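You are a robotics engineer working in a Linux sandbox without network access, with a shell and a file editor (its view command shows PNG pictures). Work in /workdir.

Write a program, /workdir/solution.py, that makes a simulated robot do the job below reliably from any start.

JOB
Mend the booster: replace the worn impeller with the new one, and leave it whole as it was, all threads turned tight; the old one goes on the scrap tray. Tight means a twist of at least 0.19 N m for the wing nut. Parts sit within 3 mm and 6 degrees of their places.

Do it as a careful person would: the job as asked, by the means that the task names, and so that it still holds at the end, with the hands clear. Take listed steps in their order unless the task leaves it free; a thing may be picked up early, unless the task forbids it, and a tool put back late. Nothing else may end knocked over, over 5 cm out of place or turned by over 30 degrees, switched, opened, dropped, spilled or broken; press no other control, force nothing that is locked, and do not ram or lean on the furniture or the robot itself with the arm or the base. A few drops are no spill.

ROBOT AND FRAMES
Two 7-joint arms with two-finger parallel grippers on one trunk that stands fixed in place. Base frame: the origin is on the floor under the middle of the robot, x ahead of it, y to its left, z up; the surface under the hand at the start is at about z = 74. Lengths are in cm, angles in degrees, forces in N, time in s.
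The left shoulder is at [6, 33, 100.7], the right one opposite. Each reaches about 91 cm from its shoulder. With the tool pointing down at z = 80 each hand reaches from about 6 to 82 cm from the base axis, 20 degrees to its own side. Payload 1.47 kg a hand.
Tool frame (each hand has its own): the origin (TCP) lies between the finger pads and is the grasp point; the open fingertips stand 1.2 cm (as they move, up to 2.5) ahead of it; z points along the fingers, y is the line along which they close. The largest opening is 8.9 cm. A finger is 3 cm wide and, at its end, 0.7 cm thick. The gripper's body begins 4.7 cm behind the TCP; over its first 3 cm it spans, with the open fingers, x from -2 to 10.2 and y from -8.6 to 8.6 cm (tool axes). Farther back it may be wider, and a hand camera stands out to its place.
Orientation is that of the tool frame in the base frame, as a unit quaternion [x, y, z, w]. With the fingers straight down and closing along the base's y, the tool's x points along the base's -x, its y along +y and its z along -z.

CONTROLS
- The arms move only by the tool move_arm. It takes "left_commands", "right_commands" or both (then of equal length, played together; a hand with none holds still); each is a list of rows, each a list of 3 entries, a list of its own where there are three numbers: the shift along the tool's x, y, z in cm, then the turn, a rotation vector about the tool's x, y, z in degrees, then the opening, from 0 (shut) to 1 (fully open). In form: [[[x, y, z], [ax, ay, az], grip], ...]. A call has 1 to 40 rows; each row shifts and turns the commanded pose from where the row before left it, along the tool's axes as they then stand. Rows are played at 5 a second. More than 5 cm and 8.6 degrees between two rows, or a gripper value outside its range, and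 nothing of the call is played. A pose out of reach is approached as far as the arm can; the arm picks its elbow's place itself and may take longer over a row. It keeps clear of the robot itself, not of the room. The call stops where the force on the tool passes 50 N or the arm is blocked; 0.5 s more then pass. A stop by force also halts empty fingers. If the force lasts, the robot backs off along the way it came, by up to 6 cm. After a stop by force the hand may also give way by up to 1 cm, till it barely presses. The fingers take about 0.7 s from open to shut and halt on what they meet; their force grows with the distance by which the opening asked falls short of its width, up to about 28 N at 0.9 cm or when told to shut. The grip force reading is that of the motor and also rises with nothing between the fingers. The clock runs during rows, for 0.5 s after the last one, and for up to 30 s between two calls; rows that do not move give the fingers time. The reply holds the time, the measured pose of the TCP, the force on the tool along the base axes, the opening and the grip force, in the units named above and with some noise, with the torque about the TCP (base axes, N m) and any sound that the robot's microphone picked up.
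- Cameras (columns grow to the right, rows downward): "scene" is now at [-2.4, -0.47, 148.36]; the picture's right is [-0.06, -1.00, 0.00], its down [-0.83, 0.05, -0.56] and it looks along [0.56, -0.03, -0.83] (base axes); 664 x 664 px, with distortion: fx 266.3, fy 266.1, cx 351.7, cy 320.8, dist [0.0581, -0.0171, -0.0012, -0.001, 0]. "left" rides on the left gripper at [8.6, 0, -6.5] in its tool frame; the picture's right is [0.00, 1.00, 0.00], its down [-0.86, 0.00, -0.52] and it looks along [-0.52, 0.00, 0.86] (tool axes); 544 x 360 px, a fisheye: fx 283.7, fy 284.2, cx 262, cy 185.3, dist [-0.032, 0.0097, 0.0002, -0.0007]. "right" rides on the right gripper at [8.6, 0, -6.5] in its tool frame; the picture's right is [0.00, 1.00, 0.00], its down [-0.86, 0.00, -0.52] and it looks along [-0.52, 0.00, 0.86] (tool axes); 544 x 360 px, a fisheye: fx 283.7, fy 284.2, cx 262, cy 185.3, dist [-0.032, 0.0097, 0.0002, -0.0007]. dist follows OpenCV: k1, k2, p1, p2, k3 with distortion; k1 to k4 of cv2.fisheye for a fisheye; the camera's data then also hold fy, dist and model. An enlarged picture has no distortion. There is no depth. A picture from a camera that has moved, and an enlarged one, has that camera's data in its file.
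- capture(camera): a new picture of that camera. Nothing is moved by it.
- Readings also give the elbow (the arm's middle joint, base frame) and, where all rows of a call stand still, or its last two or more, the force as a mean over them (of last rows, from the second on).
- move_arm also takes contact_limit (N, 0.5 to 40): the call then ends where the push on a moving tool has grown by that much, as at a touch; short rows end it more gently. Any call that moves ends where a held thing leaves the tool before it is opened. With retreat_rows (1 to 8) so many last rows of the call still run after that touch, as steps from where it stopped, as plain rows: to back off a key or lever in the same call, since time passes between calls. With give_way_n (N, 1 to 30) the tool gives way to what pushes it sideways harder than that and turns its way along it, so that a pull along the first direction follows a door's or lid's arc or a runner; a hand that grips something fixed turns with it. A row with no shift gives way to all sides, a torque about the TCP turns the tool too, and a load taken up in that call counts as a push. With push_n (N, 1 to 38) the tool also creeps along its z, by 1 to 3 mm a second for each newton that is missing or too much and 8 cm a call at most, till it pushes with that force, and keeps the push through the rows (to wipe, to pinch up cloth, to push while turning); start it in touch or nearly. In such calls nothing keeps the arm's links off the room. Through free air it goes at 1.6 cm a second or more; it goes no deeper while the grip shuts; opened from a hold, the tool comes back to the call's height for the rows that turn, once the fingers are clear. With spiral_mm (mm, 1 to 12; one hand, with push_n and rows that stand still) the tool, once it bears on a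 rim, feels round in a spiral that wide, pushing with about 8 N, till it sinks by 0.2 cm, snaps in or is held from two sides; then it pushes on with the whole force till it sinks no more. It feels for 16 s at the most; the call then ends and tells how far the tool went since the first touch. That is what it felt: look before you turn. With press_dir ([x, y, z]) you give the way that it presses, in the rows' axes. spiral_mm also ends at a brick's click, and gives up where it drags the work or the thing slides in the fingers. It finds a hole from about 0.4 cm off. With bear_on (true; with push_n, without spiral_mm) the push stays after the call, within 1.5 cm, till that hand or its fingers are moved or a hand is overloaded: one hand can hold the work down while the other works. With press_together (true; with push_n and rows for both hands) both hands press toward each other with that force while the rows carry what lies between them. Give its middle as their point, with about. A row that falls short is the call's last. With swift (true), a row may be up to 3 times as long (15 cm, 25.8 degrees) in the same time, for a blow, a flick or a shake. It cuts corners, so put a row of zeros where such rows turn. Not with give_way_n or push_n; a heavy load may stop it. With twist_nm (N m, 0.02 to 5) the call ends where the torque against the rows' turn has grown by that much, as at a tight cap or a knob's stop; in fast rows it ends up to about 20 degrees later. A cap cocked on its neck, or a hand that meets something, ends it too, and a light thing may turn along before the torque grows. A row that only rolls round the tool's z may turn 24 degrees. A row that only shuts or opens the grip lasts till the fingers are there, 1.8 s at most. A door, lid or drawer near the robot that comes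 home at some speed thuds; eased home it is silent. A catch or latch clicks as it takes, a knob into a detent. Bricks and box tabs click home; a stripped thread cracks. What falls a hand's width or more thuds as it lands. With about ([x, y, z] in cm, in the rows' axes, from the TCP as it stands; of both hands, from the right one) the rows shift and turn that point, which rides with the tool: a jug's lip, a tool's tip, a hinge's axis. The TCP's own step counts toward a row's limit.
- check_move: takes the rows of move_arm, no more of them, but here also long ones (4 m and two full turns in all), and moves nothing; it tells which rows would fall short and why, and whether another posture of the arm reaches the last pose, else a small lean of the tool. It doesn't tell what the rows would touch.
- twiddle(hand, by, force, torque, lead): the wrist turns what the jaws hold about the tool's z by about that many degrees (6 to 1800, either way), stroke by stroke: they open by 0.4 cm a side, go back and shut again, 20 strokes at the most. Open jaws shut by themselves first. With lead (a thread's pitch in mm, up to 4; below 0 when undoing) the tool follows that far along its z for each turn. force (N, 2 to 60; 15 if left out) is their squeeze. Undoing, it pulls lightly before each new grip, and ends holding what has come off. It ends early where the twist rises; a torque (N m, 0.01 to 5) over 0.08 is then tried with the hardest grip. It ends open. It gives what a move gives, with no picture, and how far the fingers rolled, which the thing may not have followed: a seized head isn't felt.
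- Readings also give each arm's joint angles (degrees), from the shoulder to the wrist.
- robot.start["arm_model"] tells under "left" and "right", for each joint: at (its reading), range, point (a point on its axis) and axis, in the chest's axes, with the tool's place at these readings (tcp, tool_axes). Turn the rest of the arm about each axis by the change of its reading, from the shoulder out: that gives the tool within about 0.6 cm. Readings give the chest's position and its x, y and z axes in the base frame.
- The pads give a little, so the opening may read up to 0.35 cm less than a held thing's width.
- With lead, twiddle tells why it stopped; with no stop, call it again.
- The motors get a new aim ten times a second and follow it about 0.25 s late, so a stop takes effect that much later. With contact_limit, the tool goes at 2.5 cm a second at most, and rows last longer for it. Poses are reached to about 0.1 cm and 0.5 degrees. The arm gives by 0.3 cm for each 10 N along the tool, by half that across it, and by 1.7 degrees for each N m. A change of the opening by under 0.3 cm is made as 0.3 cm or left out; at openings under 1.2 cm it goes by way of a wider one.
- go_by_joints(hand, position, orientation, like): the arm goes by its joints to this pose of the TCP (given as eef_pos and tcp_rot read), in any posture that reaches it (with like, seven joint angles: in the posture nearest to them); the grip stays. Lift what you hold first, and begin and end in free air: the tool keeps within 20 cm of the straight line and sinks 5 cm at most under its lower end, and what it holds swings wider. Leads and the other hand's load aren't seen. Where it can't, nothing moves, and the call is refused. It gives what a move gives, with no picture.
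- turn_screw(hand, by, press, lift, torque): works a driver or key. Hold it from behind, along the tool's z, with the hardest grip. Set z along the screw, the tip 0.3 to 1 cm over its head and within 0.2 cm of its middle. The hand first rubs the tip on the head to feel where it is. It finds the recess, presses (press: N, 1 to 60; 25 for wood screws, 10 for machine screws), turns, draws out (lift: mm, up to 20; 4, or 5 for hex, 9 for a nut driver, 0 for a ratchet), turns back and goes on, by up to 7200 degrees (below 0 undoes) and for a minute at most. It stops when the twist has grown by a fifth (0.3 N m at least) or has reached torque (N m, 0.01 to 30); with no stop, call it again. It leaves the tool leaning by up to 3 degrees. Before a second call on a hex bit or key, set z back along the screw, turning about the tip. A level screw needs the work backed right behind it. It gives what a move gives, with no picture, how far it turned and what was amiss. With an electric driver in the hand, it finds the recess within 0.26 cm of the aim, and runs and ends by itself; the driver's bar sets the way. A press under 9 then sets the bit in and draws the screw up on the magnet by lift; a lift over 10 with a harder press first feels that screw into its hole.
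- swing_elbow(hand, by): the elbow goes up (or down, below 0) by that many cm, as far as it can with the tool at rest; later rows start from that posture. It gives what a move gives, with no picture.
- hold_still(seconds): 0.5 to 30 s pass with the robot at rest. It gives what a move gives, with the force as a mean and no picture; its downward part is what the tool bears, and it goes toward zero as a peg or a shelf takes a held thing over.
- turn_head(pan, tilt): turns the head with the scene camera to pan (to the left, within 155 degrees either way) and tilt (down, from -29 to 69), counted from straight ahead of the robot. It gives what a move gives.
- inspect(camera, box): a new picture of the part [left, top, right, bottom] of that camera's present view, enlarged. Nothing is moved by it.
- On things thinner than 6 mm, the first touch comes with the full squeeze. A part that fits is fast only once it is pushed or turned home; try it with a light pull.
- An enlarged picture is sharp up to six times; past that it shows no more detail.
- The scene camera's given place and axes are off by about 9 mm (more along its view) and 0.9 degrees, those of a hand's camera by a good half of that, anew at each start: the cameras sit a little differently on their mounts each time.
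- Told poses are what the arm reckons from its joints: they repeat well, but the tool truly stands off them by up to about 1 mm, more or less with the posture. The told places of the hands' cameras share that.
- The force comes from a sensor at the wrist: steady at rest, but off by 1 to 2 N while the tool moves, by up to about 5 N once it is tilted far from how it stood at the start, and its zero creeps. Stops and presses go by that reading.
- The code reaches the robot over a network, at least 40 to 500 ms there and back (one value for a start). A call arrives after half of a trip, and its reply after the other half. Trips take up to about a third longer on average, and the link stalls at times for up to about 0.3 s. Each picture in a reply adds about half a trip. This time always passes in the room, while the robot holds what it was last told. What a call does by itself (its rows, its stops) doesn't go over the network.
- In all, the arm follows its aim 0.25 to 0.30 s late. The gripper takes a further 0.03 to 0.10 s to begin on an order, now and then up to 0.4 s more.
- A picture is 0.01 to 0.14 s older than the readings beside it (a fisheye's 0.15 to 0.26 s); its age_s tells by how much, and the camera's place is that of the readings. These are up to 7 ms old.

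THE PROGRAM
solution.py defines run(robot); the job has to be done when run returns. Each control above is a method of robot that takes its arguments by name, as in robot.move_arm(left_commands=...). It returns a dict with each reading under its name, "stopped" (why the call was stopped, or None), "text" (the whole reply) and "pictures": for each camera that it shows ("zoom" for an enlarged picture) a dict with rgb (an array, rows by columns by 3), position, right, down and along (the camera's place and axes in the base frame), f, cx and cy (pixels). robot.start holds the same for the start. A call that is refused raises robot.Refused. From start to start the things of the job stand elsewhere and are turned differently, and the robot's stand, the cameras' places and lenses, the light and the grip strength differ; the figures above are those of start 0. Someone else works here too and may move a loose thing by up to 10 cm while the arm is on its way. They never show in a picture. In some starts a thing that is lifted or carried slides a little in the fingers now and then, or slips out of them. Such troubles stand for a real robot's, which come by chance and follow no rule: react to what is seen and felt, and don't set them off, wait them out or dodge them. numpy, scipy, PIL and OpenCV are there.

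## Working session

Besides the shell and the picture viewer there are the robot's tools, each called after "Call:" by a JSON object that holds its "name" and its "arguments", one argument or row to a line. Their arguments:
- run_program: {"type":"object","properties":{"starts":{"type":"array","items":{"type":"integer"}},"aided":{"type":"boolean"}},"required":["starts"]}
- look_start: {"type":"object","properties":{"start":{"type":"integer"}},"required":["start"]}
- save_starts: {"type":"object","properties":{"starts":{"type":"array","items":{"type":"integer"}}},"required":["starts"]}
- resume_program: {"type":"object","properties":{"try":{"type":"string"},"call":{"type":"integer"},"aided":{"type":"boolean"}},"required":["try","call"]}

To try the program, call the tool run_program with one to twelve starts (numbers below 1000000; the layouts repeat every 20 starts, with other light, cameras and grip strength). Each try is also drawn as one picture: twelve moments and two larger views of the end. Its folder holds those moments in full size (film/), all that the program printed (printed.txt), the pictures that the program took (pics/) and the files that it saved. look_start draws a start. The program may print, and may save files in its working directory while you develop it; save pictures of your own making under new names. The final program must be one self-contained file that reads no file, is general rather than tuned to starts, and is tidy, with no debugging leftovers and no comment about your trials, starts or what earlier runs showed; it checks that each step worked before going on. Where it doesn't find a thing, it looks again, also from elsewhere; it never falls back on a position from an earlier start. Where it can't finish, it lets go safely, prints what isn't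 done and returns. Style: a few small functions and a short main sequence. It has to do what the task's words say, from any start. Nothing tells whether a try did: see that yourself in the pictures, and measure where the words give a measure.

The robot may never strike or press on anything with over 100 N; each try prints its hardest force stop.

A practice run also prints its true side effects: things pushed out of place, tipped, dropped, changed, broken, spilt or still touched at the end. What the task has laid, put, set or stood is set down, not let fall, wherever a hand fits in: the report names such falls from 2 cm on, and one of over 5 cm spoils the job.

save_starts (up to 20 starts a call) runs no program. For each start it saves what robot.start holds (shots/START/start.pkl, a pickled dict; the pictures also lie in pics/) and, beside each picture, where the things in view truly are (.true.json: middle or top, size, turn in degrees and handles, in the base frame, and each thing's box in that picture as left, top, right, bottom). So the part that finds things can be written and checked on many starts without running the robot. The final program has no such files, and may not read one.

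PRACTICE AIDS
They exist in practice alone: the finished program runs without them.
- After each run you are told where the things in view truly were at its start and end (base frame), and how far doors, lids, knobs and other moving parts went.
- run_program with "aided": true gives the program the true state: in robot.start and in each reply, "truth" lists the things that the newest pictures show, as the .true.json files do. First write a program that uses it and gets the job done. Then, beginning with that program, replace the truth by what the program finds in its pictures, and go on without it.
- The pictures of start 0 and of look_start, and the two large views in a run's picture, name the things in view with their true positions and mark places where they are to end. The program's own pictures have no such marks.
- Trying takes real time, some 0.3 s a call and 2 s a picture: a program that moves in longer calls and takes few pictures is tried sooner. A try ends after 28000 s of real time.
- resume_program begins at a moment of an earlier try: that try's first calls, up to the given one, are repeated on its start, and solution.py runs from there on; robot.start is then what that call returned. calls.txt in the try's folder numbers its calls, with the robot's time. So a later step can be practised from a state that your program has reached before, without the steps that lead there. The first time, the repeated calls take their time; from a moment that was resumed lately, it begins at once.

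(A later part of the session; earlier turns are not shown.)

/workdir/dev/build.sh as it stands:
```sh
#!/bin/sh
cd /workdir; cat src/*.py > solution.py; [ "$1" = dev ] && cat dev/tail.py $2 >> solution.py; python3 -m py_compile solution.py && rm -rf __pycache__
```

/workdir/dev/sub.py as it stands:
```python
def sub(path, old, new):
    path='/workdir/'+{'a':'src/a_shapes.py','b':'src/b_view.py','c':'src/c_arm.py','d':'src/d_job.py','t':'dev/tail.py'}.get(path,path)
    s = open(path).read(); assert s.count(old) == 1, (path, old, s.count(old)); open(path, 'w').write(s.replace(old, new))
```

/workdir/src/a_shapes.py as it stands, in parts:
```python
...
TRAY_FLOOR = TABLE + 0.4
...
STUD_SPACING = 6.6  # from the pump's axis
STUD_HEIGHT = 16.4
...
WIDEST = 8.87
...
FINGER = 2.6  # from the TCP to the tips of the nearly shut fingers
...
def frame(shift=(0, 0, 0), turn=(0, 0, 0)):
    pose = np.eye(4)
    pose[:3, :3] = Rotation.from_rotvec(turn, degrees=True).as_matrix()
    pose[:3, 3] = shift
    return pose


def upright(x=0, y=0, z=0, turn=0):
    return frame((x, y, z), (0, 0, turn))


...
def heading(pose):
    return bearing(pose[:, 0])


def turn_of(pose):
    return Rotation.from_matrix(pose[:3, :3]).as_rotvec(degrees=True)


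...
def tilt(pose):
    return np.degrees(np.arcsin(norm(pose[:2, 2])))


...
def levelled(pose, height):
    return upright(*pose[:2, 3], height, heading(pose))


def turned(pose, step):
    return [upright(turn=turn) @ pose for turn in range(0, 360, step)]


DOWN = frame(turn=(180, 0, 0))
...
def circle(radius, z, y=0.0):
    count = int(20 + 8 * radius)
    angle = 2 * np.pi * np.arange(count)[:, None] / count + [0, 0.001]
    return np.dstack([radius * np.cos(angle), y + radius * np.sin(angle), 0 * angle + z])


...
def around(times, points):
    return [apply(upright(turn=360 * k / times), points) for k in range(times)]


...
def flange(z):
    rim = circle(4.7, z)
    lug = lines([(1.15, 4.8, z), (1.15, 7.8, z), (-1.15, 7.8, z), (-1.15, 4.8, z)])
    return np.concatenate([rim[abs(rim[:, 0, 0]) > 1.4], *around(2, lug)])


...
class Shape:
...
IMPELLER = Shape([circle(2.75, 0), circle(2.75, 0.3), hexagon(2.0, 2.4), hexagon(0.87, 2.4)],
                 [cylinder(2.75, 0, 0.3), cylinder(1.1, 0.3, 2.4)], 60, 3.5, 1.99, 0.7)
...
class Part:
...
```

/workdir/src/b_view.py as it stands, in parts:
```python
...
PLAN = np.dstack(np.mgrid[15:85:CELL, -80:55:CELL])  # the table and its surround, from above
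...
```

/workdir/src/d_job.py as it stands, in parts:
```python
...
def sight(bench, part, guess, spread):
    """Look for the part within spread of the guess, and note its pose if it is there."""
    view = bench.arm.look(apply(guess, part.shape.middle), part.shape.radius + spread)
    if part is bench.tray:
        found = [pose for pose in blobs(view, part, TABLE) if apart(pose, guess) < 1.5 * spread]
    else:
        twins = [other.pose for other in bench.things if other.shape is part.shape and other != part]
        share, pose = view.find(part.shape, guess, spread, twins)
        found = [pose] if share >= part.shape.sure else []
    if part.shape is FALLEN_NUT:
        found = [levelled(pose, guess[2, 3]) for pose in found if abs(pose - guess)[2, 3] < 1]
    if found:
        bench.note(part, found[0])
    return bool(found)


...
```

```bash
cd /workdir && cat src/a_shapes.py
```

```text
"""Mend the booster pump: take it apart, swap the worn impeller for the new one, rebuild it.

Lengths are in cm and angles in degrees. A pose is a 4 x 4 matrix in the base frame. A part's own
frame lies in the middle of its underside, with z up its axis. Pixels are complex numbers.
"""
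from contextlib import suppress
from dataclasses import dataclass
from functools import cached_property, reduce

import cv2
import numpy as np
from numpy.linalg import inv, norm
from scipy import ndimage
from scipy.optimize import least_squares
from scipy.spatial import ConvexHull, cKDTree
from scipy.spatial.transform import Rotation

TABLE = 74.0
TRAY_FLOOR = TABLE + 0.4
CARRY = TABLE + 26.0  # TCP height at which a held part clears the pump
ROAM = TABLE + 32.0  # TCP height at which the hand clears everything on the table
STUD_SPACING = 6.6  # from the pump's axis
STUD_HEIGHT = 16.4
PITCH = 0.125
THREAD = 0.75  # how far a nut rises before it is free
TIGHT = 0.38  # N m: twice what is asked, and well short of harming the thread
WINGS = 4.0  # height of the TCP over a nut that is held by its wings, not by its hub
WIDEST = 8.87
SHUT = 0.2
FINGER = 2.6  # from the TCP to the tips of the nearly shut fingers
WRIST = 24.7  # from the TCP back to the wrist
REACH = 70.0  # from the shoulder to the wrist
FLANK = 50.0  # the hands roam no farther to the side, where the room has not been seen
SURE = 0.6  # the share of an outline that has to lie on a picture's edges
GIVE = 0.03  # cm by which the arm yields sideways to a newton


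class Setback(Exception):
    """A step did not work, and has to be begun again."""


# ---------------------------------------------------------------------------------------- poses

def frame(shift=(0, 0, 0), turn=(0, 0, 0)):
    pose = np.eye(4)
    pose[:3, :3] = Rotation.from_rotvec(turn, degrees=True).as_matrix()
    pose[:3, 3] = shift
    return pose


def upright(x=0, y=0, z=0, turn=0):
    return frame((x, y, z), (0, 0, turn))


def apply(pose, points):
    return np.asarray(points) @ pose[:3, :3].T + pose[:3, 3]


def bearing(vector):
    return np.degrees(np.arctan2(vector[1], vector[0]))


def heading(pose):
    return bearing(pose[:, 0])


def turn_of(pose):
    return Rotation.from_matrix(pose[:3, :3]).as_rotvec(degrees=True)


def wrap(angle):
    return (angle + 180) % 360 - 180


def tilt(pose):
    return np.degrees(np.arcsin(norm(pose[:2, 2])))


def apart(one, other):
    return norm((one - other)[:3, 3])


def levelled(pose, height):
    return upright(*pose[:2, 3], height, heading(pose))


def turned(pose, step):
    return [upright(turn=turn) @ pose for turn in range(0, 360, step)]


DOWN = frame(turn=(180, 0, 0))


# --------------------------------------------------------------------------------------- shapes
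# An outline is an array of tiny strokes, each of two points, that lie along a part's edges.
# A body is a cloud of points that stands for its convex hull.

def circle(radius, z, y=0.0):
    count = int(20 + 8 * radius)
    angle = 2 * np.pi * np.arange(count)[:, None] / count + [0, 0.001]
    return np.dstack([radius * np.cos(angle), y + radius * np.sin(angle), 0 * angle + z])


def lines(corners, count=5):
    share = (np.arange(count)[:, None, None] + [[0.5], [0.501]]) / count
    return np.concatenate([(1 - share) * a + share * b for a, b in zip(corners, corners[1:])])


def around(times, points):
    return [apply(upright(turn=360 * k / times), points) for k in range(times)]


def hexagon(flats, z):
    return np.concatenate(around(6, lines([(-flats / 4, flats / 2, z), (flats / 4, flats / 2, z)])))


def flange(z):
    rim = circle(4.7, z)
    lug = lines([(1.15, 4.8, z), (1.15, 7.8, z), (-1.15, 7.8, z), (-1.15, 4.8, z)])
    return np.concatenate([rim[abs(rim[:, 0, 0]) > 1.4], *around(2, lug)])


def wing(y):
    profile = (0.8, 0.4), (1.27, 0.58), (1.75, 1.48), (1.57, 2.07), (1.12, 2.07), (0.65, 1.3)
    return np.array([(x, y, z) for x, z in profile])


def cylinder(radius, low, high):
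    return np.concatenate([circle(radius, low)[:, 0], circle(radius, high)[:, 0]])


def box(xs, ys, zs):
    return np.stack(np.meshgrid(xs, ys, zs, indexing="ij"), -1).reshape(-1, 3)


@dataclass(eq=False)
class Shape:
    edges: list  # outlines
    bodies: list  # convex solids, which hide the edges behind them
    symmetry: int  # it looks the same after this turn; 0 if it is round
    grip: float = 0.0  # height of the TCP over its underside when it is held
    width: float = 0.0  # what the jaws read then
    sure: float = SURE  # more for a shape that the pump's own rings resemble

    @cached_property
    def opening(self):
        return max(self.width + 0.9, 2.4)

    @cached_property
    def outline(self):
        return np.concatenate(self.edges)

    @cached_property
    def radius(self):
        return norm(self.outline[..., :2], axis=-1).max()

    @cached_property
    def middle(self):
        return np.array([0, 0, np.median(self.outline[..., 2])])


HAND = np.r_[box(np.linspace(-2, 10.2, 4), np.linspace(-8.6, 8.6, 5), [-4.7]),
             box(np.linspace(-4.5, 10.5, 4), np.linspace(-8.6, 8.6, 5), [-8, -14]),
             cylinder(6, -20, -WRIST - 4)]
PUMP = Shape([flange(14.45), circle(3.775, 14.5), *around(2, circle(0.305, STUD_HEIGHT, STUD_SPACING))],
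             [], 180)
TRAY = Shape([circle(8.0, 1.2)], [], 0)
STUD = Shape([circle(0.305, 0.0)], [], 0)
COVER = Shape([flange(0.03), flange(0.76), circle(2.57, 2.38), circle(1.55, 4.6), circle(0.89, 4.6)],
              [cylinder(4.7, 0, 0.76), box((-1.15, 1.15), (-7.8, 7.8), (0, 0.76)),
               cylinder(2.6, 0.8, 2.38), cylinder(1.6, 2.4, 4.6)], 180, 5.25, 3.18, 0.66)
DIFFUSER = Shape([circle(3.6, 0), circle(3.6, 0.5), circle(1.8, 2.16), circle(1.27, 2.16)],
                 [cylinder(3.6, 0, 0.5), cylinder(1.8, 0.5, 2.16)], 0, 3.35, 3.6, 0.77)
IMPELLER = Shape([circle(2.75, 0), circle(2.75, 0.3), hexagon(2.0, 2.4), hexagon(0.87, 2.4)],
                 [cylinder(2.75, 0, 0.3), cylinder(1.1, 0.3, 2.4)], 60, 3.5, 1.99, 0.7)
NUT = Shape([circle(0.8, 0.03), circle(0.755, 1.2), circle(0.43, 1.2),
             *around(2, lines([(1.77, -0.15, 1.48), (1.77, 0.15, 1.48)], 4)),
             *around(2, lines(wing(0.21), 3)), *around(2, lines(wing(-0.21), 3))],
            [cylinder(0.8, 0, 1.2), *around(2, np.r_[wing(0.22), wing(-0.22)])], 180, 2.8, 1.55)
ON_SIDE = frame((-1.0, 0, 0.8), (0, 90, 0)) @ upright(turn=90)
FALLEN_NUT = Shape([apply(ON_SIDE, edge) for edge in (NUT.edges[0][::3], *NUT.edges[3:])],
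                   [apply(ON_SIDE, body) for body in NUT.bodies], 360, FINGER)


@dataclass(eq=False)
class Part:
    name: str
    shape: Shape
    colour: str
    pose: np.ndarray  # where it was last seen or left
    seat: np.ndarray = None  # its place in the pump's frame
    press: float = 0.0  # N, to get it home there
```

```bash
cd /workdir && cat src/b_view.py src/c_arm.py
```

```text
# --------------------------------------------------------------------------------------- seeing

STANDING = np.array([1, 1, 0.003, 0.01, 0.01, 10])  # how freely a fit may shift and turn a pose
GRIPPED = np.array([1, 0.3, 1, 0.5, 3, 3])
ANYHOW = np.array([1, 1, 1, 3, 3, 10])
LEANS = [frame(turn=turn) for size in (10, 22) for turn in around(8, (size, 0, 0))]


def pairs(pixels):
    return np.stack([pixels.real, pixels.imag], -1)


def hides(body, points, eye):
    """Whether the line from each point to the eye runs through the body."""
    faces = ConvexHull(body).equations
    outside, rate = points @ faces[:, :3].T + faces[:, 3] + 0.05, (eye - points) @ faces[:, :3].T
    crossing = -outside / np.where(rate == 0, 1e-9, rate)
    return np.where(rate < 0, crossing, 0).max(1) < np.where(rate < 0, 1, crossing).min(1)


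class View:
    """An undistorted picture, and the camera that took it."""

    def __init__(self, picture, mount=np.eye(4), screens=()):
        self.rgb, self.focus = picture["rgb"], picture["f"]
        self.centre = complex(picture["cx"], picture["cy"])
        self.told = np.eye(4)
        self.told[:3] = np.transpose([picture[key] for key in ("right", "down", "along", "position")])
        self.camera = self.told @ mount
        self.screens = list(screens)  # solids that stand in the way

    def project(self, points, camera=None):
        local = apply(inv(self.camera if camera is None else camera), points)
        return self.centre + self.focus * (local[..., 0] + 1j * local[..., 1]) / local[..., 2]

    def scale(self, pose):
        """Pixels to the cm at that place."""
        return self.focus / apply(inv(self.camera), pose[:3, 3])[2]

    def strokes(self, outline):
        """Where the strokes appear, and their directions, doubled so that the sense is lost."""
        start, end = self.project(outline).T
        return start, np.exp(2j * np.angle(end - start))

    def in_sight(self, shape, pose):
        """The share of the shape's outline that nothing hides."""
        points = apply(pose, shape.outline[:, 0])
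        pixels = pairs(self.project(points))
        seen = ((pixels > 3) & (pixels < np.subtract(self.rgb.shape[1::-1], 4))).all(1)
        for body in self.screens + [apply(pose, body) for body in shape.bodies]:
            seen &= ~hides(body, points, self.camera[:3, 3])
        return shape.outline[seen]

    @cached_property
    def edges(self):
        """The doubled direction of the edge at each pixel that lies on one, else zero."""
        soft = cv2.GaussianBlur(np.sqrt(self.rgb.astype(np.float32) + 4), (0, 0), 1.3)
        down, right = np.gradient(soft, axis=(0, 1))
        slope = np.sqrt(((right + 1j * down) ** 2).sum(2))
        slope *= 10 / np.median(abs(slope[slope != 0]))
        thin = cv2.Canny(slope.real.astype(np.int16), slope.imag.astype(np.int16), 25, 50, None, True)
        thin[0, 0] = 1  # even a bare table leaves something to match against
        return (thin > 0) * -np.exp(2j * np.angle(slope))

    @cached_property
    def edge_tree(self):
        rows, columns = np.nonzero(self.edges)
        return cKDTree(np.c_[columns, rows, 5 * pairs(self.edges[rows, columns])])

    def match(self, outline, reach):
        """For each stroke the nearest edge pixel, and whether it is within reach and in line."""
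        pixels, ways = self.strokes(outline)
        tree = self.edge_tree
        found = tree.data[tree.query(np.c_[pairs(pixels), 5 * pairs(ways)])[1]]
        edge, way = found[:, :2] @ [1, 1j], found[:, 2:] @ [0.2, 0.2j]
        return edge, (abs(edge - pixels) < max(reach, 2.0)) & (abs(way - ways) < 0.7)

    def search(self, shape, guess, spread, taken):
        """The likeliest few poses of the shape at the guess's height, within spread of it."""
        step, scale = 0.08, self.scale(guess)
        field = np.pad(ndimage.gaussian_filter(self.edges, max(1.5, step * scale))[1:-1, 1:-1], 1)

        def fit(pose, shifts):
            total = np.zeros(len(shifts))
            outline = apply(pose, shape.outline)
            for point, way in zip(outline[:, 0], self.strokes(outline)[1]):
                pixels = np.rint(pairs(self.project(point + shifts))).astype(int)
                columns, rows = pixels.clip(0, np.subtract(field.shape[::-1], 1)).T
                total += (field[rows, columns] / way).real
            return total

        grid = np.arange(-spread, spread + step / 2, step)
        shifts = box(grid, grid, [0])
        for pose in taken:
            shifts = shifts[norm(shifts + (guess - pose)[:3, 3], axis=1) > 1.5]
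        shifts = shifts[np.argsort(-fit(guess, shifts))[:400]]
        turns = np.arange(0, shape.symmetry or 1, 10 / shape.radius) - shape.symmetry / 2
        poses = [guess @ upright(turn=turn) for turn in turns]
        fits, best = np.array([fit(pose, shifts) for pose in poses]), []
        while len(best) < 4 and fits.max() > 0:
            turn, shift = np.unravel_index(fits.argmax(), fits.shape)
            best.append(frame(shifts[shift]) @ poses[turn])
            fits[:, norm(shifts - shifts[shift], axis=1) < 0.25] = 0
        return best

    def refine(self, shape, guess, slack):
        """Lay the outline on the edges. Gives the share of it that fits, and the pose."""
        scale, change = self.scale(guess), np.zeros(6)

        def moved(by):
            return guess @ frame(by[:3], by[3:] * [1, 1, shape.symmetry > 0])

        for reach in (0.3, 0.2, 0.12, 0.08, 0.05, 0.05):
            outline = self.in_sight(shape, moved(change))
            edge, good = self.match(apply(moved(change), outline), reach * scale)
            if good.sum() < 8:
                return 0.0, guess

            def misses(by):
                start, end = self.project(apply(moved(by), outline[good])).T
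                across = ((edge[good] - start) * np.exp(-1j * np.angle(end - start))).imag
                return np.r_[across / (1 + across ** 2 / 4) ** 0.25, by / slack]

            change = least_squares(misses, change, x_scale="jac", max_nfev=12).x
        good = self.match(apply(moved(change), outline), 0.05 * scale)[1]
        return good.sum() / max(len(good), 0.4 * len(shape.outline)), moved(change)

    def best(self, shape, guesses, slack):
        return max((self.refine(shape, guess, slack) for guess in guesses), key=lambda fit: fit[0])

    def find(self, shape, guess, spread, taken=()):
        """The best fit at the guess's height and lean, or else a clearly better one at others."""
        places = [guess, *self.search(shape, guess, spread, taken)]
        share, pose = self.best(shape, places, STANDING)
        leaning = [place @ lean for place in places[:3] for lean in LEANS if share < 0.75]
        askew = self.best(shape, [pose, *leaning], ANYHOW)
        return askew if askew[0] > share + 0.1 else (share, pose)


CELL = 0.25
PLAN = np.dstack(np.mgrid[15:85:CELL, -80:55:CELL])  # the table and its surround, from above


def colour_maps(view, height):
    """Where on the plan each colour lies, judged against the table's own."""
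    pixels = pairs(view.project(np.insert(PLAN, 2, height, axis=2))).astype(np.float32)
    rgb = cv2.remap(cv2.GaussianBlur(view.rgb, (0, 0), 1), pixels, None, cv2.INTER_LINEAR)
    tint = np.log(rgb + 8.0) @ np.transpose([[1, -1, 0], [0, -1, 1], [1 / 3] * 3])
    middle = (abs(PLAN - [47, -8]) < [15, 45]).all(2) & rgb.any(2)
    middle = middle if middle.any() else rgb.any(2)
    red, blue, light = np.moveaxis(tint - np.median(tint[middle], axis=0), 2, 0)
    return {"table": (abs(red) < 0.07) & (abs(blue) < 0.1) & (-0.9 < light) & (light < 0.35),
            "red": red > 0.35,
            "blue": (blue > 0.35) & (red < -0.25),
            "brass": (blue < -0.2) & (red < 0.3),
            "green": (red < -0.2) & (blue < 0.15),
            "black": (light < -0.6) & (red > -0.25) & (red < 0.1) & rgb.any(2)}


def blobs(view, part, level):
    """Poses at which the picture has a patch of the part's colour and size, the clearest first."""
    size = part.shape.radius / CELL
    mask = colour_maps(view, level + part.shape.middle[2])[part.colour] * 1.0
    patch = ndimage.gaussian_filter(mask, size / 2) - ndimage.gaussian_filter(mask, 1.5 * size)
    peaks = (patch == ndimage.maximum_filter(patch, int(3 * size))) & (patch > 0.1)
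    return [upright(*xy, level, heading(part.pose)) for xy in PLAN[peaks][np.argsort(-patch[peaks])]]


# --------------------------------------------------------------------------------------- moving

class Arm:
    """One arm, with its jaws and its camera."""

    def __init__(self, robot, side):
        self.robot, self.side, self.reply = robot, side, robot.start
        self.shoulder = np.array(robot.start["arm_model"][side]["point"][0][:2])
        self.lens = View(robot.start["pictures"][side])
        self.camera = inv(self.pose) @ self.lens.told
        self.mount = np.eye(4)  # from where the camera is said to sit to where it does
        self.calibrated = False
        self.aim, self.opening = self.pose, WIDEST  # what the arm and the jaws were last told
        self.rest = self.read("force")  # what the force reads while nothing is touched
        self.held, self.hold = None, None  # the part in the jaws, and its pose in the tool's frame

    def read(self, name):
        return np.array(self.reply[f"{self.side}_{name}"])

    @property
    def pose(self):
        return frame(self.read("eef_pos"), Rotation.from_quat(self.read("tcp_rot")).as_rotvec(True))

    def azimuth(self, pose):
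        return bearing(pose[:2, 3] - self.shoulder)

    def reaches(self, pose):
        return norm(pose[:2, 3] - self.shoulder) <= REACH - 1

    def within(self, pose):
        """The pose, drawn in toward the shoulder if it lies out of reach."""
        wrist = apply(pose, (0, 0, -WRIST)) - (*self.shoulder, TABLE + WRIST)
        out, limit = wrist[:2], np.sqrt(REACH ** 2 - wrist[2] ** 2)
        return upright(*out * min(limit / norm(out) - 1, 0)) @ pose

    def wrist(self, pose):
        """How far the wrist is rolled from the middle of its range with the tool at that pose."""
        return wrap(heading(pose) - self.azimuth(pose))

    def over(self, pose, height, wrist=0):
        """The tool pointing down on that place."""
        return self.within(upright(*pose[:2, 3], height, self.azimuth(pose) + wrist) @ DOWN)

    def play(self, steps, **guards):
        """Make these steps, each in the tool's frame. False if something stopped them."""
        rows = [[step[:3, 3].tolist(), turn_of(step).tolist(), self.opening / WIDEST] for step in steps]
        while rows:
            try:
                self.reply = self.robot.move_arm(**{f"{self.side}_commands": rows[:40]}, **guards)
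            except self.robot.Refused as refusal:
                raise Setback(f"a move was refused: {refusal}") from refusal
            rows = [] if self.reply["stopped"] else rows[40:]
        self.aim = self.pose if self.reply["stopped"] else reduce(np.matmul, steps, self.aim)
        if self.held:
            self.held.pose = self.pose @ self.hold
            gone = "left the tool" in (self.reply["stopped"] or "")
            if gone or self.read("gripper_width") < SHUT:
                lost, self.held = self.held, None
                lost.pose = levelled(lost.pose, TABLE)
                raise Setback(f"the {lost.name} slipped out")
        return not self.reply["stopped"]

    def reckon(self):
        """An unloaded arm at rest stands where it is aimed, but for a little friction."""
        miss = inv(self.aim) @ self.pose
        trust = 1.0 if norm(miss[:3, 3]) > 0.2 or norm(turn_of(miss)) > 1.5 else 0.35
        self.aim = self.aim @ frame(trust * miss[:3, 3], trust * turn_of(miss))

    def steps(self, start, goal, stride):
        """A straight way that rolls round the side which the wrist's range allows."""
        joint = self.read("joint angles")[6] * np.sign(self.shoulder[1])
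        wrist = joint + wrap(self.wrist(start) - joint) if start is self.aim else self.wrist(start)
        swing = self.azimuth(goal) + self.wrist(goal) - self.azimuth(start) - wrist
        lean, shift = turn_of(inv(upright(turn=swing) @ start) @ goal), (goal - start)[:3, 3]
        count = 1 + int(max(norm(shift) / stride, np.hypot(swing, norm(lean)) / 8.3))
        poses = [upright(*(start[:3, 3] + shift * share), swing * share)
                 @ frame(turn=turn_of(start)) @ frame(turn=lean * share)
                 for share in np.linspace(0, 1, count + 1)]
        return [inv(a) @ b for a, b in zip(poses, poses[1:])]

    def go(self, *goals, stride=3.0, **guards):
        """Pass through these poses, meeting nothing, and come to rest."""
        legs = [self.steps(start, goal, stride) for start, goal in zip((self.aim, *goals), goals)]
        free = self.play(sum(legs, []) + [frame()] * 2, **guards)
        self.reckon()
        if not free or apart(self.pose, goals[-1]) > 1.0:
            raise Setback(f"the {self.side} hand did not get where it was sent")

    def raised(self, pose, height):
        return self.within(upright(z=max(height - pose[2, 3], 0)) @ pose)

    def travel(self, goal):
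        """Go up, across and down."""
        near = norm((self.aim - goal)[:2, 3]) < 1.5 and norm(turn_of(inv(self.aim) @ goal)) < 10
        corners = [self.raised(pose, CARRY) for pose in (self.aim, goal) if pose[2, 3] < CARRY]
        self.go(*([] if near else corners), goal)

    def face(self, place):
        """Hover over that place, or lean toward it if it is out of reach."""
        hover = self.over(upright(*place[:2, 3].clip((26, -FLANK), (99, FLANK))), ROAM)
        ahead = (inv(hover) @ place)[0, 3]
        self.travel(hover @ frame(turn=(0, np.clip(1.5 * ahead, 0, 35), 0)))

    def raise_elbow(self):
        with suppress(self.robot.Refused):
            self.reply = self.robot.swing_elbow(hand=self.side, by=30)
            self.aim = self.pose

    def park(self):
        self.travel(self.over(upright(30, 1.4 * self.shoulder[1]), ROAM + 8))

    def rolls(self, turn, lead=0.0):
        """Steps about the tool's own axis, anticlockwise from above, that rise by lead a turn."""
        count = 1 + int(abs(turn) / 23.5)
        return [upright(z=-lead * turn / 360 / count, turn=-turn / count)] * count

    def release(self, opening, then=()):
        self.opening, self.held = min(opening, WIDEST), None
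        self.play([frame(), *then, frame()])
        self.reckon()

    def grip(self, part, anyhow):
        self.rest, self.opening = self.read("force"), 0.0
        self.play([frame()])
        width = self.read("gripper_width")
        if not (width > SHUT if anyhow else abs(width - part.shape.width) < 0.2):
            raise Setback(f"the jaws missed the {part.name}")
        self.held, self.hold = part, inv(self.pose) @ part.pose

    @property
    def push(self):
        return self.read("force") - self.rest

    def ease(self, by, most):
        """Creep up or down, giving way sideways. False, and unloaded, if the force reaches most."""
        start, way = self.pose, np.sign(by)
        for _ in range(60):
            gone = self.pose[2, 3] - start[2, 3]
            if way * gone >= abs(by):
                return True
            if -way * self.push[2] > most:
                break
            shift = [*(0.6 * GIVE * self.push[:2]), way * (0.18 + 0.3 * max(gone, 0))]
            self.play([frame(shift @ start[:3, :3], 0.3 * turn_of(inv(self.pose) @ start))])
        self.play(self.steps(self.aim, self.pose, 0.5))
        return False

    def look(self, centre, radius):
        """An enlarged picture of the level disc with that centre and radius."""
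        rim = apply(inv(self.pose @ self.camera @ self.mount), cylinder(radius, -1, 1) + centre)
        aside = rim[:, 0] + 1j * rim[:, 1]
        pixels = pairs(self.lens.centre + self.lens.focus
                       * np.arctan2(abs(aside), rim[:, 2]) * np.exp(1j * np.angle(aside)))
        size = np.array(self.lens.rgb.shape[1::-1])
        half = np.clip(np.ptp(pixels, axis=0).max() / 2, size[0] / 12, size[1] / 2)
        middle = np.clip((pixels.min(0) + pixels.max(0)) / 2, half, size - half)
        window = [int(edge) for edge in (*(middle - half), *(middle + half))]
        picture = self.robot.inspect(camera=self.side, box=window)["pictures"]["zoom"]
        gap = self.read("gripper_width") / 2
        screens = around(2, np.r_[box((-1.5, 1.5), (gap, gap + 0.9), [2.55]),
                                  box((-1.5, 1.5), (gap, gap + 1.8), [-3.0])])
        if self.held:
            screens += [apply(self.hold, body) for body in self.held.shape.bodies]
        return View(picture, self.mount, [apply(self.pose, screen) for screen in screens])
```

```bash
cd /workdir/dev && python3 - <<'EOF'
from sub import sub
sub('d', """        found = [pose] if share >= part.shape.sure else []
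""", """        if spread > 1 and tilt(pose) < 6 and abs(pose - guess)[2, 3] < 0.35:
            pose = levelled(pose, guess[2, 3])  # a look from afar cannot tell so little
        found = [pose] if share >= part.shape.sure else []
""")
sub('a', """ON_SIDE = frame((-1.0, 0, 0.8), (0, 90, 0)) @ upright(turn=90)
""", """ON_SIDE = frame((-1.0, 0, 0.8), (0, 90, 0)) @ upright(turn=90)  # how a nut lies once it topples
""")
EOF
cd /workdir; awk 'length>100 {print FILENAME":"FNR": "$0}' src/*.py
```

```text
src/a_shapes.py:165: PUMP = Shape([flange(14.45), circle(3.775, 14.5), *around(2, circle(0.305, STUD_HEIGHT, STUD_SPACING))],
src/a_shapes.py:169: COVER = Shape([flange(0.03), flange(0.76), circle(2.57, 2.38), circle(1.55, 4.6), circle(0.89, 4.6)],
src/b_view.py:30:         self.told[:3] = np.transpose([picture[key] for key in ("right", "down", "along", "position")])
src/b_view.py:63:         thin = cv2.Canny(slope.real.astype(np.int16), slope.imag.astype(np.int16), 25, 50, None, True)
src/b_view.py:168:     return [upright(*xy, level, heading(part.pose)) for xy in PLAN[peaks][np.argsort(-patch[peaks])]]
src/c_arm.py:48:         rows = [[step[:3, 3].tolist(), turn_of(step).tolist(), self.opening / WIDEST] for step in steps]
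src/d_job.py:13:         self.new = Part("new impeller", IMPELLER, "brass", upright(z=TRAY_FLOOR), upright(z=12.8), 38)
src/d_job.py:54:         twins = [other.pose for other in bench.things if other.shape is part.shape and other != part]
src/d_job.py:189:     leaning = [frame((0, 0, shape.grip - FINGER + lean / 40), (0, lean, 0)) @ upright(z=FINGER) @ DOWN
```

```bash
cd /workdir/dev && python3 - <<'EOF'
from sub import sub
sub('a', """PUMP = Shape([flange(14.45), circle(3.775, 14.5), *around(2, circle(0.305, STUD_HEIGHT, STUD_SPACING))],
             [], 180)
""", """PUMP = Shape([flange(14.45), circle(3.775, 14.5),
              *around(2, circle(0.305, STUD_HEIGHT, STUD_SPACING))], [], 180)
""")
sub('a', """COVER = Shape([flange(0.03), flange(0.76), circle(2.57, 2.38), circle(1.55, 4.6), circle(0.89, 4.6)],
""", """COVER = Shape([flange(0.03), flange(0.76),
               circle(2.57, 2.38), circle(1.55, 4.6), circle(0.89, 4.6)],
""")
sub('b', """        self.told = np.eye(4)
        self.told[:3] = np.transpose([picture[key] for key in ("right", "down", "along", "position")])
""", """        columns = [picture[key] for key in ("right", "down", "along", "position")]
        self.told = np.vstack([np.transpose(columns), (0, 0, 0, 1)])
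""")
sub('b', """        thin = cv2.Canny(slope.real.astype(np.int16), slope.imag.astype(np.int16), 25, 50, None, True)
""", """        thin = cv2.Canny(np.int16(slope.real), np.int16(slope.imag), 25, 50, None, True)
""")
sub('b', """    return [upright(*xy, level, heading(part.pose)) for xy in PLAN[peaks][np.argsort(-patch[peaks])]]
""", """    places = PLAN[peaks][np.argsort(-patch[peaks])]
    return [upright(*place, level, heading(part.pose)) for place in places]
""")
sub('c', """        rows = [[step[:3, 3].tolist(), turn_of(step).tolist(), self.opening / WIDEST] for step in steps]
""", """        jaws = self.opening / WIDEST
        rows = [[step[:3, 3].tolist(), turn_of(step).tolist(), jaws] for step in steps]
""")
sub('d', """        self.new = Part("new impeller", IMPELLER, "brass", upright(z=TRAY_FLOOR), upright(z=12.8), 38)
        self.worn = Part("worn impeller", IMPELLER, "green", None, upright(z=12.8))
""", """        shaft = upright(z=12.8)
        self.new = Part("new impeller", IMPELLER, "brass", upright(z=TRAY_FLOOR), shaft, 38)
        self.worn = Part("worn impeller", IMPELLER, "green", None, shaft)
""")
sub('d', """        twins = [other.pose for other in bench.things if other.shape is part.shape and other != part]
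""", """        twins = [twin.pose for twin in bench.things if twin.shape is part.shape and twin != part]
""")
sub('d', """    leaning = [frame((0, 0, shape.grip - FINGER + lean / 40), (0, lean, 0)) @ upright(z=FINGER) @ DOWN
               for lean in (0, 12, 25)]
    return min((grip for pose in leaning for grip in turned(pose, 15)),
""", """    tips = [frame((0, 0, shape.grip - FINGER + lean / 40), (0, lean, 0)) for lean in (0, 12, 25)]
    return min((grip for tip in tips for grip in turned(tip @ upright(z=FINGER) @ DOWN, 15)),
""")
EOF
cd /workdir; awk 'length>100 {print FILENAME":"FNR": "$0}' src/*.py; cat dev/tail.py; python3 -c "
import numpy as np, cv2
s=(np.random.randn(50,50)+1j*np.random.randn(50,50))*30
a=cv2.Canny(np.int16(s.real), np.int16(s.imag), 25, 50, None, True)
b=cv2.Canny(s.real.astype(np.int16), s.imag.astype(np.int16), 25, 50, None, True)
print((a==b).all(), np.int16(s.real).flags['C_CONTIGUOUS'])"; dev/build.sh dev
```

```text
# ======== dev tail
import pickle, json, traceback, os
def _wall():
    open('tick', 'w').close(); return os.stat('tick').st_mtime
_T0 = _wall()
_main = run
_G = {'calls': 0, 'truth': {}, 'log': [], 'clock': 0}
_NAMES = {id(PUMP): 'PUMP', id(COVER): 'COVER', id(DIFFUSER): 'DIFFUSER', id(IMPELLER): 'IMPELLER', id(NUT): 'NUT', id(STUD): 'STUD', id(FALLEN_NUT): 'FALLEN_NUT'}
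_f = open('detail.txt', 'w')
def _say(*a, loud=True):
    line = f"[{_G['calls']} {_G['clock']:.0f}s] " + ' '.join(str(x) for x in a)
    _f.write(line + '\n'); _f.flush()
    if loud: _G['log'].append(line)
def _r(a, n=2): return np.round(np.asarray(a, float), n).tolist()
def _p(pose): return f"{_r(pose[:3,3])} {_r(turn_of(upright(turn=-heading(pose))@pose)[:2],1)} h{heading(pose):.1f}"
class _Proxy:
    def __init__(s, robot): s._r = robot; s.start = robot.start; s.Refused = robot.Refused
    def __getattr__(s, name):
        def call(**kw):
            r = getattr(s._r, name)(**kw); _G['calls'] += 1; _G['clock'] = r.get('clock', _G['clock'])
            side = 'left' if 'left_commands' in kw else 'right'
            if name == 'move_arm':
                rows = kw[side + '_commands']; g = {k: v for k, v in kw.items() if 'commands' not in k}
                tool = frame(r[side+'_eef_pos'], Rotation.from_quat(r[side+'_tcp_rot']).as_rotvec(True))
                extra = [l[:110] for l in r['text'].split('\n') if not l.startswith(('left_', 'right_', 'chest', 'head', 'clock', 'left joints', 'right joints'))]
                _say(' ', side[0], len(rows), g or '', _p(tool @ DOWN), 'F', r[side+'_force'], 'T', r[side+'_ft_torque'], 'w', r[side+'_gripper_width'], r[side+'_grasp_force'], 'J7', r[side+'_joint angles'][6], extra or '',
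                     loud=any('force on the tool changed' not in e and 'torque' not in e for e in extra))
            seen = {}
            for t in r.get('truth') or []:
                k = t['name']; seen[k] = seen.get(k, []) + [(t['centre'], t['yaw'], t['tilt'], t['foot_top_z'][0])]
            for k, v in seen.items():
                if _G['truth'].get(k) != v:
                    for e in v:
                        if e not in _G['truth'].get(k, []): _say('      T', k, *e, loud=False)
                _G['truth'][k] = v
            if 'zoom' in (r.get('pictures') or {}): r['pictures']['zoom']['call'] = _G['pics'] = _G.get('pics', -1) + 1
            return r
        return call
_init = View.__init__
def _init2(self, picture, *a, **k): _init(self, picture, *a, **k); self.call = picture.get('call')
View.__init__ = _init2
_fits = []
def _wrapfit(name):
    fn = getattr(View, name)
    def w(self, shape, guess, *a):
        _G['depth'] = _G.get('depth', 0) + 1
        try: share, pose = fn(self, shape, guess, *a)
        finally: _G['depth'] -= 1
        if not _G['depth']:
            if name == 'best': guess = guess[0]
            _say(f'   {name} {_NAMES.get(id(shape))} pic {self.call} {share:.2f}', _p(pose), 'd', _r((inv(guess)@pose)[:3,3]), _r(turn_of(inv(guess)@pose),1))
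            _fits.append(dict(fn=name, call=self.call, shape=_NAMES.get(id(shape)), guess=guess.copy(), args=a, share=share, pose=pose.copy(), camera=self.camera, told=self.told, f=self.focus, c=self.centre, screens=self.screens, truth=dict(_G['truth'])))
        return share, pose
    setattr(View, name, w)
for _n in ('find', 'best'): _wrapfit(_n)
def _trace(name):
    fn = globals()[name]
    def w(*a, **k):
        _say(name, *[x.name for x in a if isinstance(x, Part)], f'wall {_wall()-_T0:.0f}')
        try: out = fn(*a, **k)
        except Setback as e: _say('!!', name, e); raise
        if name == 'calibrate': _say('  mount', _r(a[0].arm.mount[:3,3]), _r(turn_of(a[0].arm.mount)), _p(a[1].pose))
        elif out is not None: _say('  ->', _p(out) if np.shape(out) == (4, 4) else _r(out))
        return out
    w.__name__ = name; globals()[name] = w
for _n in ('survey', 'take_off', 'scrap', 'put_on', 'calibrate', 'free_spot', 'lower', 'unscrew', 'screw_tight', 'grasp', 'recover', 'catch_thread', 'line_up', 'stand_up'):
    if _n in globals(): _trace(_n)
def run(robot):
    try: _main(_Proxy(robot))
    except Exception: _say(traceback.format_exc()); print(traceback.format_exc()[-600:])
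    pickle.dump(_fits, open('fits.pkl', 'wb'))
    open('brief.txt', 'w').write('\n'.join(_G['log']) + '\n')
    print('\n'.join(l[:150] for l in _G['log'] if '!!' in l)[-600:])
True True
```

Call:
{"name": "run_program", "arguments": {
  "starts": [32,33,34,35,36,37,38,39,40,41,42,43]
}}

```text
start 32: the program ran to its end; ended at 872 s after 432 calls; force stops 0; side effects: none; picture: runs/026_start32/film.png
truly, at the start (base frame, cm): booster pump middle [60.1, -24.2, 82.2], turned -72.0 degrees; new impeller middle [55.2, -43.5, 75.6], turned -93.0 degrees; casing cover middle [59.9, -24.3, 90.8], turned -72.0 degrees; wing nut middle [57.8, -18.0, 90.3], turned -72.0 degrees; wing nut middle [62.0, -30.6, 90.3], turned -72.0 degrees; scrap tray middle [63.2, 23.3, 75.1], turned 153.0 degrees; spares tray middle [55.2, -43.5, 74.7], turned -93.0 degrees
truly, at the end (base frame, cm): booster pump middle [60.0, -24.2, 82.2], turned -72.0 degrees; new impeller middle [59.9, -24.2, 88.0], turned -12.0 degrees; casing cover middle [59.8, -24.3, 90.8], turned -72.0 degrees; wing nut middle [57.8, -18.0, 90.3], turned -78.0 degrees; wing nut middle [61.8, -30.5, 90.3], turned -59.0 degrees; worn impeller middle [63.4, 23.2, 75.6], turned 76.0 degrees; scrap tray middle [63.2, 23.3, 75.1], turned 153.0 degrees
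Setback: the new impeller slipped out.
The booster is mended.
[234 496s] !! line_up the new impeller slipped out
[234 496s] !! put_on the new impeller slipped out

start 33: the program ran to its end; ended at 766 s after 385 calls; force stops 0; side effects: none; picture: runs/026_start33/film.png
truly, at the start (base frame, cm): booster pump middle [39.8, -38.7, 82.2], turned -82.0 degrees; new impeller middle [36.9, -56.1, 75.6], turned -93.0 degrees; casing cover middle [39.6, -38.7, 90.8], turned -82.0 degrees; wing nut middle [38.6, -32.2, 90.3], turned -82.0 degrees; wing nut middle [40.6, -45.2, 90.3], turned -82.0 degrees; scrap tray middle [42.2, 2.0, 75.1], turned -115.0 degrees; spares tray middle [36.9, -56.1, 74.7], turned -93.0 degrees; pump leaflet middle [72.7, -18.4, 87.3], turned -94.0 degrees
truly, at the end (base frame, cm): booster pump middle [39.7, -38.6, 82.2], turned -81.0 degrees; casing cover middle [39.5, -38.6, 90.8], turned -81.0 degrees; wing nut middle [38.5, -32.1, 90.3], turned -78.0 degrees; wing nut middle [40.6, -45.2, 90.3], turned -82.0 degrees; worn impeller middle [42.1, 1.9, 75.6], turned -45.0 degrees; scrap tray middle [42.2, 2.0, 75.1], turned -115.0 degrees; spares tray middle [36.9, -56.0, 74.7], turned -93.0 degrees
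The booster is mended.

start 34: the program ran to its end; ended at 772 s after 398 calls; force stops 0; side effects: none; picture: runs/026_start34/film.png
truly, at the start (base frame, cm): booster pump middle [45.2, -23.5, 82.2], turned -85.0 degrees; new impeller middle [47.5, -42.4, 75.6], turned -85.0 degrees; casing cover middle [45.0, -23.5, 90.8], turned -85.0 degrees; wing nut middle [44.5, -16.9, 90.3], turned -85.0 degrees; wing nut middle [45.6, -30.1, 90.3], turned -85.0 degrees; scrap tray middle [43.6, 18.8, 75.1], turned -26.0 degrees; spares tray middle [47.5, -42.4, 74.7], turned -85.0 degrees
truly, at the end (base frame, cm): booster pump middle [45.2, -23.5, 82.2], turned -86.0 degrees; new impeller middle [45.0, -23.5, 88.0], turned -26.0 degrees; casing cover middle [45.0, -23.6, 90.8], turned -86.0 degrees; wing nut middle [44.5, -17.0, 90.3], turned -156.0 degrees; wing nut middle [45.5, -30.1, 90.3], turned -87.0 degrees; worn impeller middle [43.4, 18.8, 75.6], turned -29.0 degrees; scrap tray middle [43.6, 18.8, 75.1], turned -26.0 degrees; spares tray middle [47.5, -42.4, 74.7], turned -85.0 degrees
Setback: the left wing nut slipped out.
The booster is mended.
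[333 640s] !! line_up the left wing nut slipped out
[333 640s] !! put_on the left wing nut slipped out

start 35: the program ran to its end; ended at 848 s after 412 calls; force stops 0; side effects: none; picture: runs/026_start35/film.png
truly, at the start (base frame, cm): booster pump middle [54.2, -25.0, 82.2], turned -99.0 degrees; new impeller middle [53.9, -45.6, 75.6], turned -121.0 degrees; casing cover middle [54.0, -24.9, 90.8], turned -99.0 degrees; wing nut middle [55.0, -18.4, 90.3], turned -99.0 degrees; wing nut middle [52.9, -31.4, 90.3], turned -99.0 degrees; scrap tray middle [51.3, 23.1, 75.1], turned -145.0 degrees; spares tray middle [53.9, -45.6, 74.7], turned -121.0 degrees; pump leaflet middle [77.9, -15.7, 87.3], turned -95.0 degrees
truly, at the end (base frame, cm): booster pump middle [54.1, -24.9, 82.2], turned -99.0 degrees; new impeller middle [53.9, -24.9, 88.0], turned -99.0 degrees; casing cover middle [53.9, -24.9, 90.8], turned -99.0 degrees; wing nut middle [54.9, -18.4, 90.3], turned -130.0 degrees; wing nut middle [52.9, -31.4, 90.3], turned -100.0 degrees; worn impeller middle [51.4, 23.1, 75.6], turned -45.0 degrees; scrap tray middle [51.3, 23.1, 75.1], turned -145.0 degrees
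The booster is mended.

start 36: the program ran to its end; ended at 802 s after 403 calls; force stops 0; side effects: none; picture: runs/026_start36/film.png
truly, at the start (base frame, cm): booster pump middle [56.5, -24.3, 82.2], turned -97.0 degrees; new impeller middle [38.9, -45.6, 75.6], turned -96.0 degrees; casing cover middle [56.3, -24.2, 90.8], turned -97.0 degrees; wing nut middle [57.2, -17.7, 90.3], turned -97.0 degrees; wing nut middle [55.5, -30.8, 90.3], turned -97.0 degrees; scrap tray middle [40.7, 22.4, 75.1], turned 104.0 degrees; spares tray middle [38.9, -45.6, 74.7], turned -96.0 degrees
truly, at the end (base frame, cm): booster pump middle [56.5, -24.2, 82.2], turned -97.0 degrees; new impeller middle [56.4, -24.2, 88.0], turned -96.0 degrees; casing cover middle [56.2, -24.2, 90.8], turned -97.0 degrees; wing nut middle [57.1, -17.6, 90.3], turned -93.0 degrees; wing nut middle [55.5, -30.7, 90.3], turned -96.0 degrees; worn impeller middle [40.8, 22.3, 75.6], turned -30.0 degrees; scrap tray middle [40.7, 22.4, 75.1], turned 104.0 degrees; spares tray middle [38.9, -45.6, 74.7], turned -96.0 degrees
Setback: the right wing nut slipped out.
The booster is mended.
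[284 556s] !! line_up the right wing nut slipped out
[284 556s] !! put_on the right wing nut slipped out

start 37: the program ran to its end; ended at 1088 s after 448 calls; force stops 0; side effects: none; picture: runs/026_start37/film.png
truly, at the start (base frame, cm): booster pump middle [46.5, -20.0, 82.2], turned -94.0 degrees; new impeller middle [50.5, -39.1, 75.6], turned -59.0 degrees; casing cover middle [46.3, -20.0, 90.8], turned -94.0 degrees; wing nut middle [46.8, -13.4, 90.3], turned -94.0 degrees; wing nut middle [45.8, -26.6, 90.3], turned -94.0 degrees; scrap tray middle [57.3, 19.9, 75.1], turned -84.0 degrees; spares tray middle [50.5, -39.1, 74.7], turned -59.0 degrees
truly, at the end (base frame, cm): booster pump middle [46.5, -20.0, 82.2], turned -95.0 degrees; new impeller middle [46.3, -20.0, 88.0], turned 26.0 degrees; casing cover middle [46.3, -20.1, 90.8], turned -95.0 degrees; wing nut middle [46.8, -13.5, 90.3], turned -94.0 degrees; wing nut middle [45.8, -26.6, 90.3], turned -98.0 degrees; worn impeller middle [57.2, 19.9, 75.6], turned -45.0 degrees; scrap tray middle [57.3, 19.9, 75.1], turned -84.0 degrees
Setback: the left hand did not get where it was sent.
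The booster is mended.
[222 566s] !! grasp the left hand did not get where it was sent
[222 566s] !! scrap the left hand did not get where it was sent

start 38: the program ran to its end; ended at 809 s after 419 calls; force stops 0; side effects: none; picture: runs/026_start38/film.png
truly, at the start (base frame, cm): booster pump middle [56.5, -33.4, 82.2], turned -62.0 degrees; new impeller middle [48.2, -54.8, 75.6], turned -91.0 degrees; casing cover middle [56.3, -33.5, 90.8], turned -62.0 degrees; wing nut middle [53.2, -27.7, 90.3], turned -62.0 degrees; wing nut middle [59.4, -39.3, 90.3], turned -62.0 degrees; scrap tray middle [49.5, 16.0, 75.1], turned 152.0 degrees; spares tray middle [48.2, -54.8, 74.7], turned -91.0 degrees
truly, at the end (base frame, cm): booster pump middle [56.4, -33.4, 82.2], turned -62.0 degrees; new impeller middle [56.2, -33.5, 88.0], turned -62.0 degrees; casing cover middle [56.2, -33.6, 90.8], turned -62.0 degrees; wing nut middle [53.1, -27.7, 90.3], turned 88.0 degrees; wing nut middle [59.4, -39.3, 90.3], turned -65.0 degrees; worn impeller middle [49.5, 16.1, 75.6], turned -45.0 degrees; scrap tray middle [49.5, 16.0, 75.1], turned 152.0 degrees; spares tray middle [48.2, -54.8, 74.7], turned -91.0 degrees
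Setback: the left wing nut slipped out.
The booster is mended.
[126 273s] !! take_off the left wing nut slipped out

start 39: the program ran to its end; ended at 858 s after 393 calls; force stops 0; side effects: none; picture: runs/026_start39/film.png
truly, at the start (base frame, cm): booster pump middle [45.2, -23.4, 82.2], turned -64.0 degrees; new impeller middle [45.5, -44.0, 75.6], turned -112.0 degrees; casing cover middle [45.0, -23.5, 90.8], turned -64.0 degrees; wing nut middle [42.1, -17.6, 90.3], turned -64.0 degrees; wing nut middle [47.9, -29.4, 90.3], turned -64.0 degrees; scrap tray middle [44.1, 21.5, 75.1], turned -158.0 degrees; spares tray middle [45.5, -44.0, 74.7], turned -112.0 degrees
truly, at the end (base frame, cm): booster pump middle [45.2, -23.4, 82.2], turned -64.0 degrees; new impeller middle [45.0, -23.5, 88.0], turned -3.0 degrees; casing cover middle [45.0, -23.6, 90.8], turned -64.0 degrees; wing nut middle [42.1, -17.6, 90.3], turned -78.0 degrees; wing nut middle [47.9, -29.5, 90.3], turned -129.0 degrees; worn impeller middle [44.1, 21.6, 75.6], turned -30.0 degrees; scrap tray middle [44.1, 21.5, 75.1], turned -158.0 degrees; spares tray middle [45.6, -44.0, 74.7], turned -112.0 degrees
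The booster is mended.

start 40: the program ran to its end; ended at 790 s after 397 calls; force stops 1, the hardest at 50 N; side effects: none; picture: runs/026_start40/film.png
truly, at the start (base frame, cm): booster pump middle [47.8, -20.0, 82.2], turned -106.0 degrees; new impeller middle [31.6, -32.9, 75.6], turned -86.0 degrees; casing cover middle [47.7, -19.9, 90.8], turned -106.0 degrees; wing nut middle [49.4, -13.6, 90.3], turned -106.0 degrees; wing nut middle [45.9, -26.3, 90.3], turned -106.0 degrees; scrap tray middle [38.9, 23.0, 75.1], turned -162.0 degrees; spares tray middle [31.6, -32.9, 74.7], turned -86.0 degrees
truly, at the end (base frame, cm): booster pump middle [47.8, -20.0, 82.2], turned -105.0 degrees; new impeller middle [47.7, -19.9, 88.0], turned 15.0 degrees; casing cover middle [47.7, -19.9, 90.8], turned -105.0 degrees; wing nut middle [49.4, -13.6, 90.3], turned -101.0 degrees; wing nut middle [45.9, -26.3, 90.3], turned -105.0 degrees; worn impeller middle [38.8, 23.0, 75.6], turned -91.0 degrees; scrap tray middle [38.9, 23.0, 75.1], turned -162.0 degrees; spares tray middle [31.6, -32.9, 74.7], turned -86.0 degrees
The booster is mended.

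start 41: the program ran to its end; ended at 804 s after 386 calls; force stops 0; side effects: none; picture: runs/026_start41/film.png
truly, at the start (base frame, cm): booster pump middle [47.3, -15.7, 82.2], turned -70.0 degrees; new impeller middle [44.7, -46.0, 75.6], turned -66.0 degrees; casing cover middle [47.1, -15.7, 90.8], turned -70.0 degrees; wing nut middle [44.9, -9.5, 90.3], turned -70.0 degrees; wing nut middle [49.4, -21.9, 90.3], turned -70.0 degrees; scrap tray middle [41.5, 19.4, 75.1], turned 126.0 degrees; spares tray middle [44.7, -46.0, 74.7], turned -66.0 degrees
truly, at the end (base frame, cm): booster pump middle [47.3, -15.7, 82.2], turned -71.0 degrees; new impeller middle [47.1, -15.8, 88.0], turned -11.0 degrees; casing cover middle [47.1, -15.8, 90.8], turned -70.0 degrees; wing nut middle [44.9, -9.6, 90.3], turned -79.0 degrees; wing nut middle [49.3, -22.0, 90.3], turned -68.0 degrees; worn impeller middle [41.4, 19.2, 75.6], turned -31.0 degrees; scrap tray middle [41.5, 19.4, 75.1], turned 126.0 degrees; spares tray middle [44.7, -46.0, 74.7], turned -66.0 degrees
The booster is mended.

start 42: the program ran to its end; ended at 846 s after 388 calls; force stops 0; side effects: none; picture: runs/026_start42/film.png
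truly, at the start (base frame, cm): booster pump middle [39.1, -28.7, 82.2], turned -74.0 degrees; new impeller middle [48.9, -49.0, 75.6], turned -119.0 degrees; casing cover middle [38.9, -28.8, 90.8], turned -74.0 degrees; wing nut middle [37.1, -22.4, 90.3], turned -74.0 degrees; wing nut middle [40.7, -35.2, 90.3], turned -74.0 degrees; scrap tray middle [38.4, 18.8, 75.1], turned -134.0 degrees; spares tray middle [48.9, -49.0, 74.7], turned -119.0 degrees
truly, at the end (base frame, cm): booster pump middle [39.1, -28.7, 82.2], turned -74.0 degrees; new impeller middle [38.9, -28.7, 88.0], turned -74.0 degrees; casing cover middle [38.9, -28.7, 90.8], turned -74.0 degrees; wing nut middle [37.1, -22.4, 90.3], turned -76.0 degrees; wing nut middle [40.7, -35.1, 90.3], turned -75.0 degrees; worn impeller middle [38.3, 18.8, 75.6], turned -30.0 degrees; scrap tray middle [38.4, 18.8, 75.1], turned -134.0 degrees; spares tray middle [48.9, -49.0, 74.7], turned -119.0 degrees
The booster is mended.

start 43: the program ran to its end; ended at 831 s after 388 calls; force stops 0; side effects: none; picture: runs/026_start43/film.png
truly, at the start (base frame, cm): booster pump middle [39.1, -21.2, 82.2], turned -81.0 degrees; new impeller middle [42.6, -40.4, 75.6], turned -57.0 degrees; casing cover middle [38.9, -21.2, 90.8], turned -81.0 degrees; wing nut middle [37.9, -14.7, 90.3], turned -81.0 degrees; wing nut middle [40.0, -27.8, 90.3], turned -81.0 degrees; scrap tray middle [52.0, 17.2, 75.1], turned -176.0 degrees; spares tray middle [42.6, -40.4, 74.7], turned -57.0 degrees
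truly, at the end (base frame, cm): booster pump middle [39.0, -21.2, 82.2], turned -81.0 degrees; new impeller middle [38.8, -21.2, 88.0], turned 39.0 degrees; casing cover middle [39.0, -21.3, 90.8], turned -81.0 degrees; wing nut middle [37.8, -14.7, 90.3], turned -84.0 degrees; wing nut middle [39.9, -27.7, 90.3], turned -83.0 degrees; worn impeller middle [52.1, 17.2, 75.6], turned -45.0 degrees; scrap tray middle [52.0, 17.2, 75.1], turned -176.0 degrees; spares tray middle [42.6, -40.4, 74.7], turned -57.0 degrees
The booster is mended.
```

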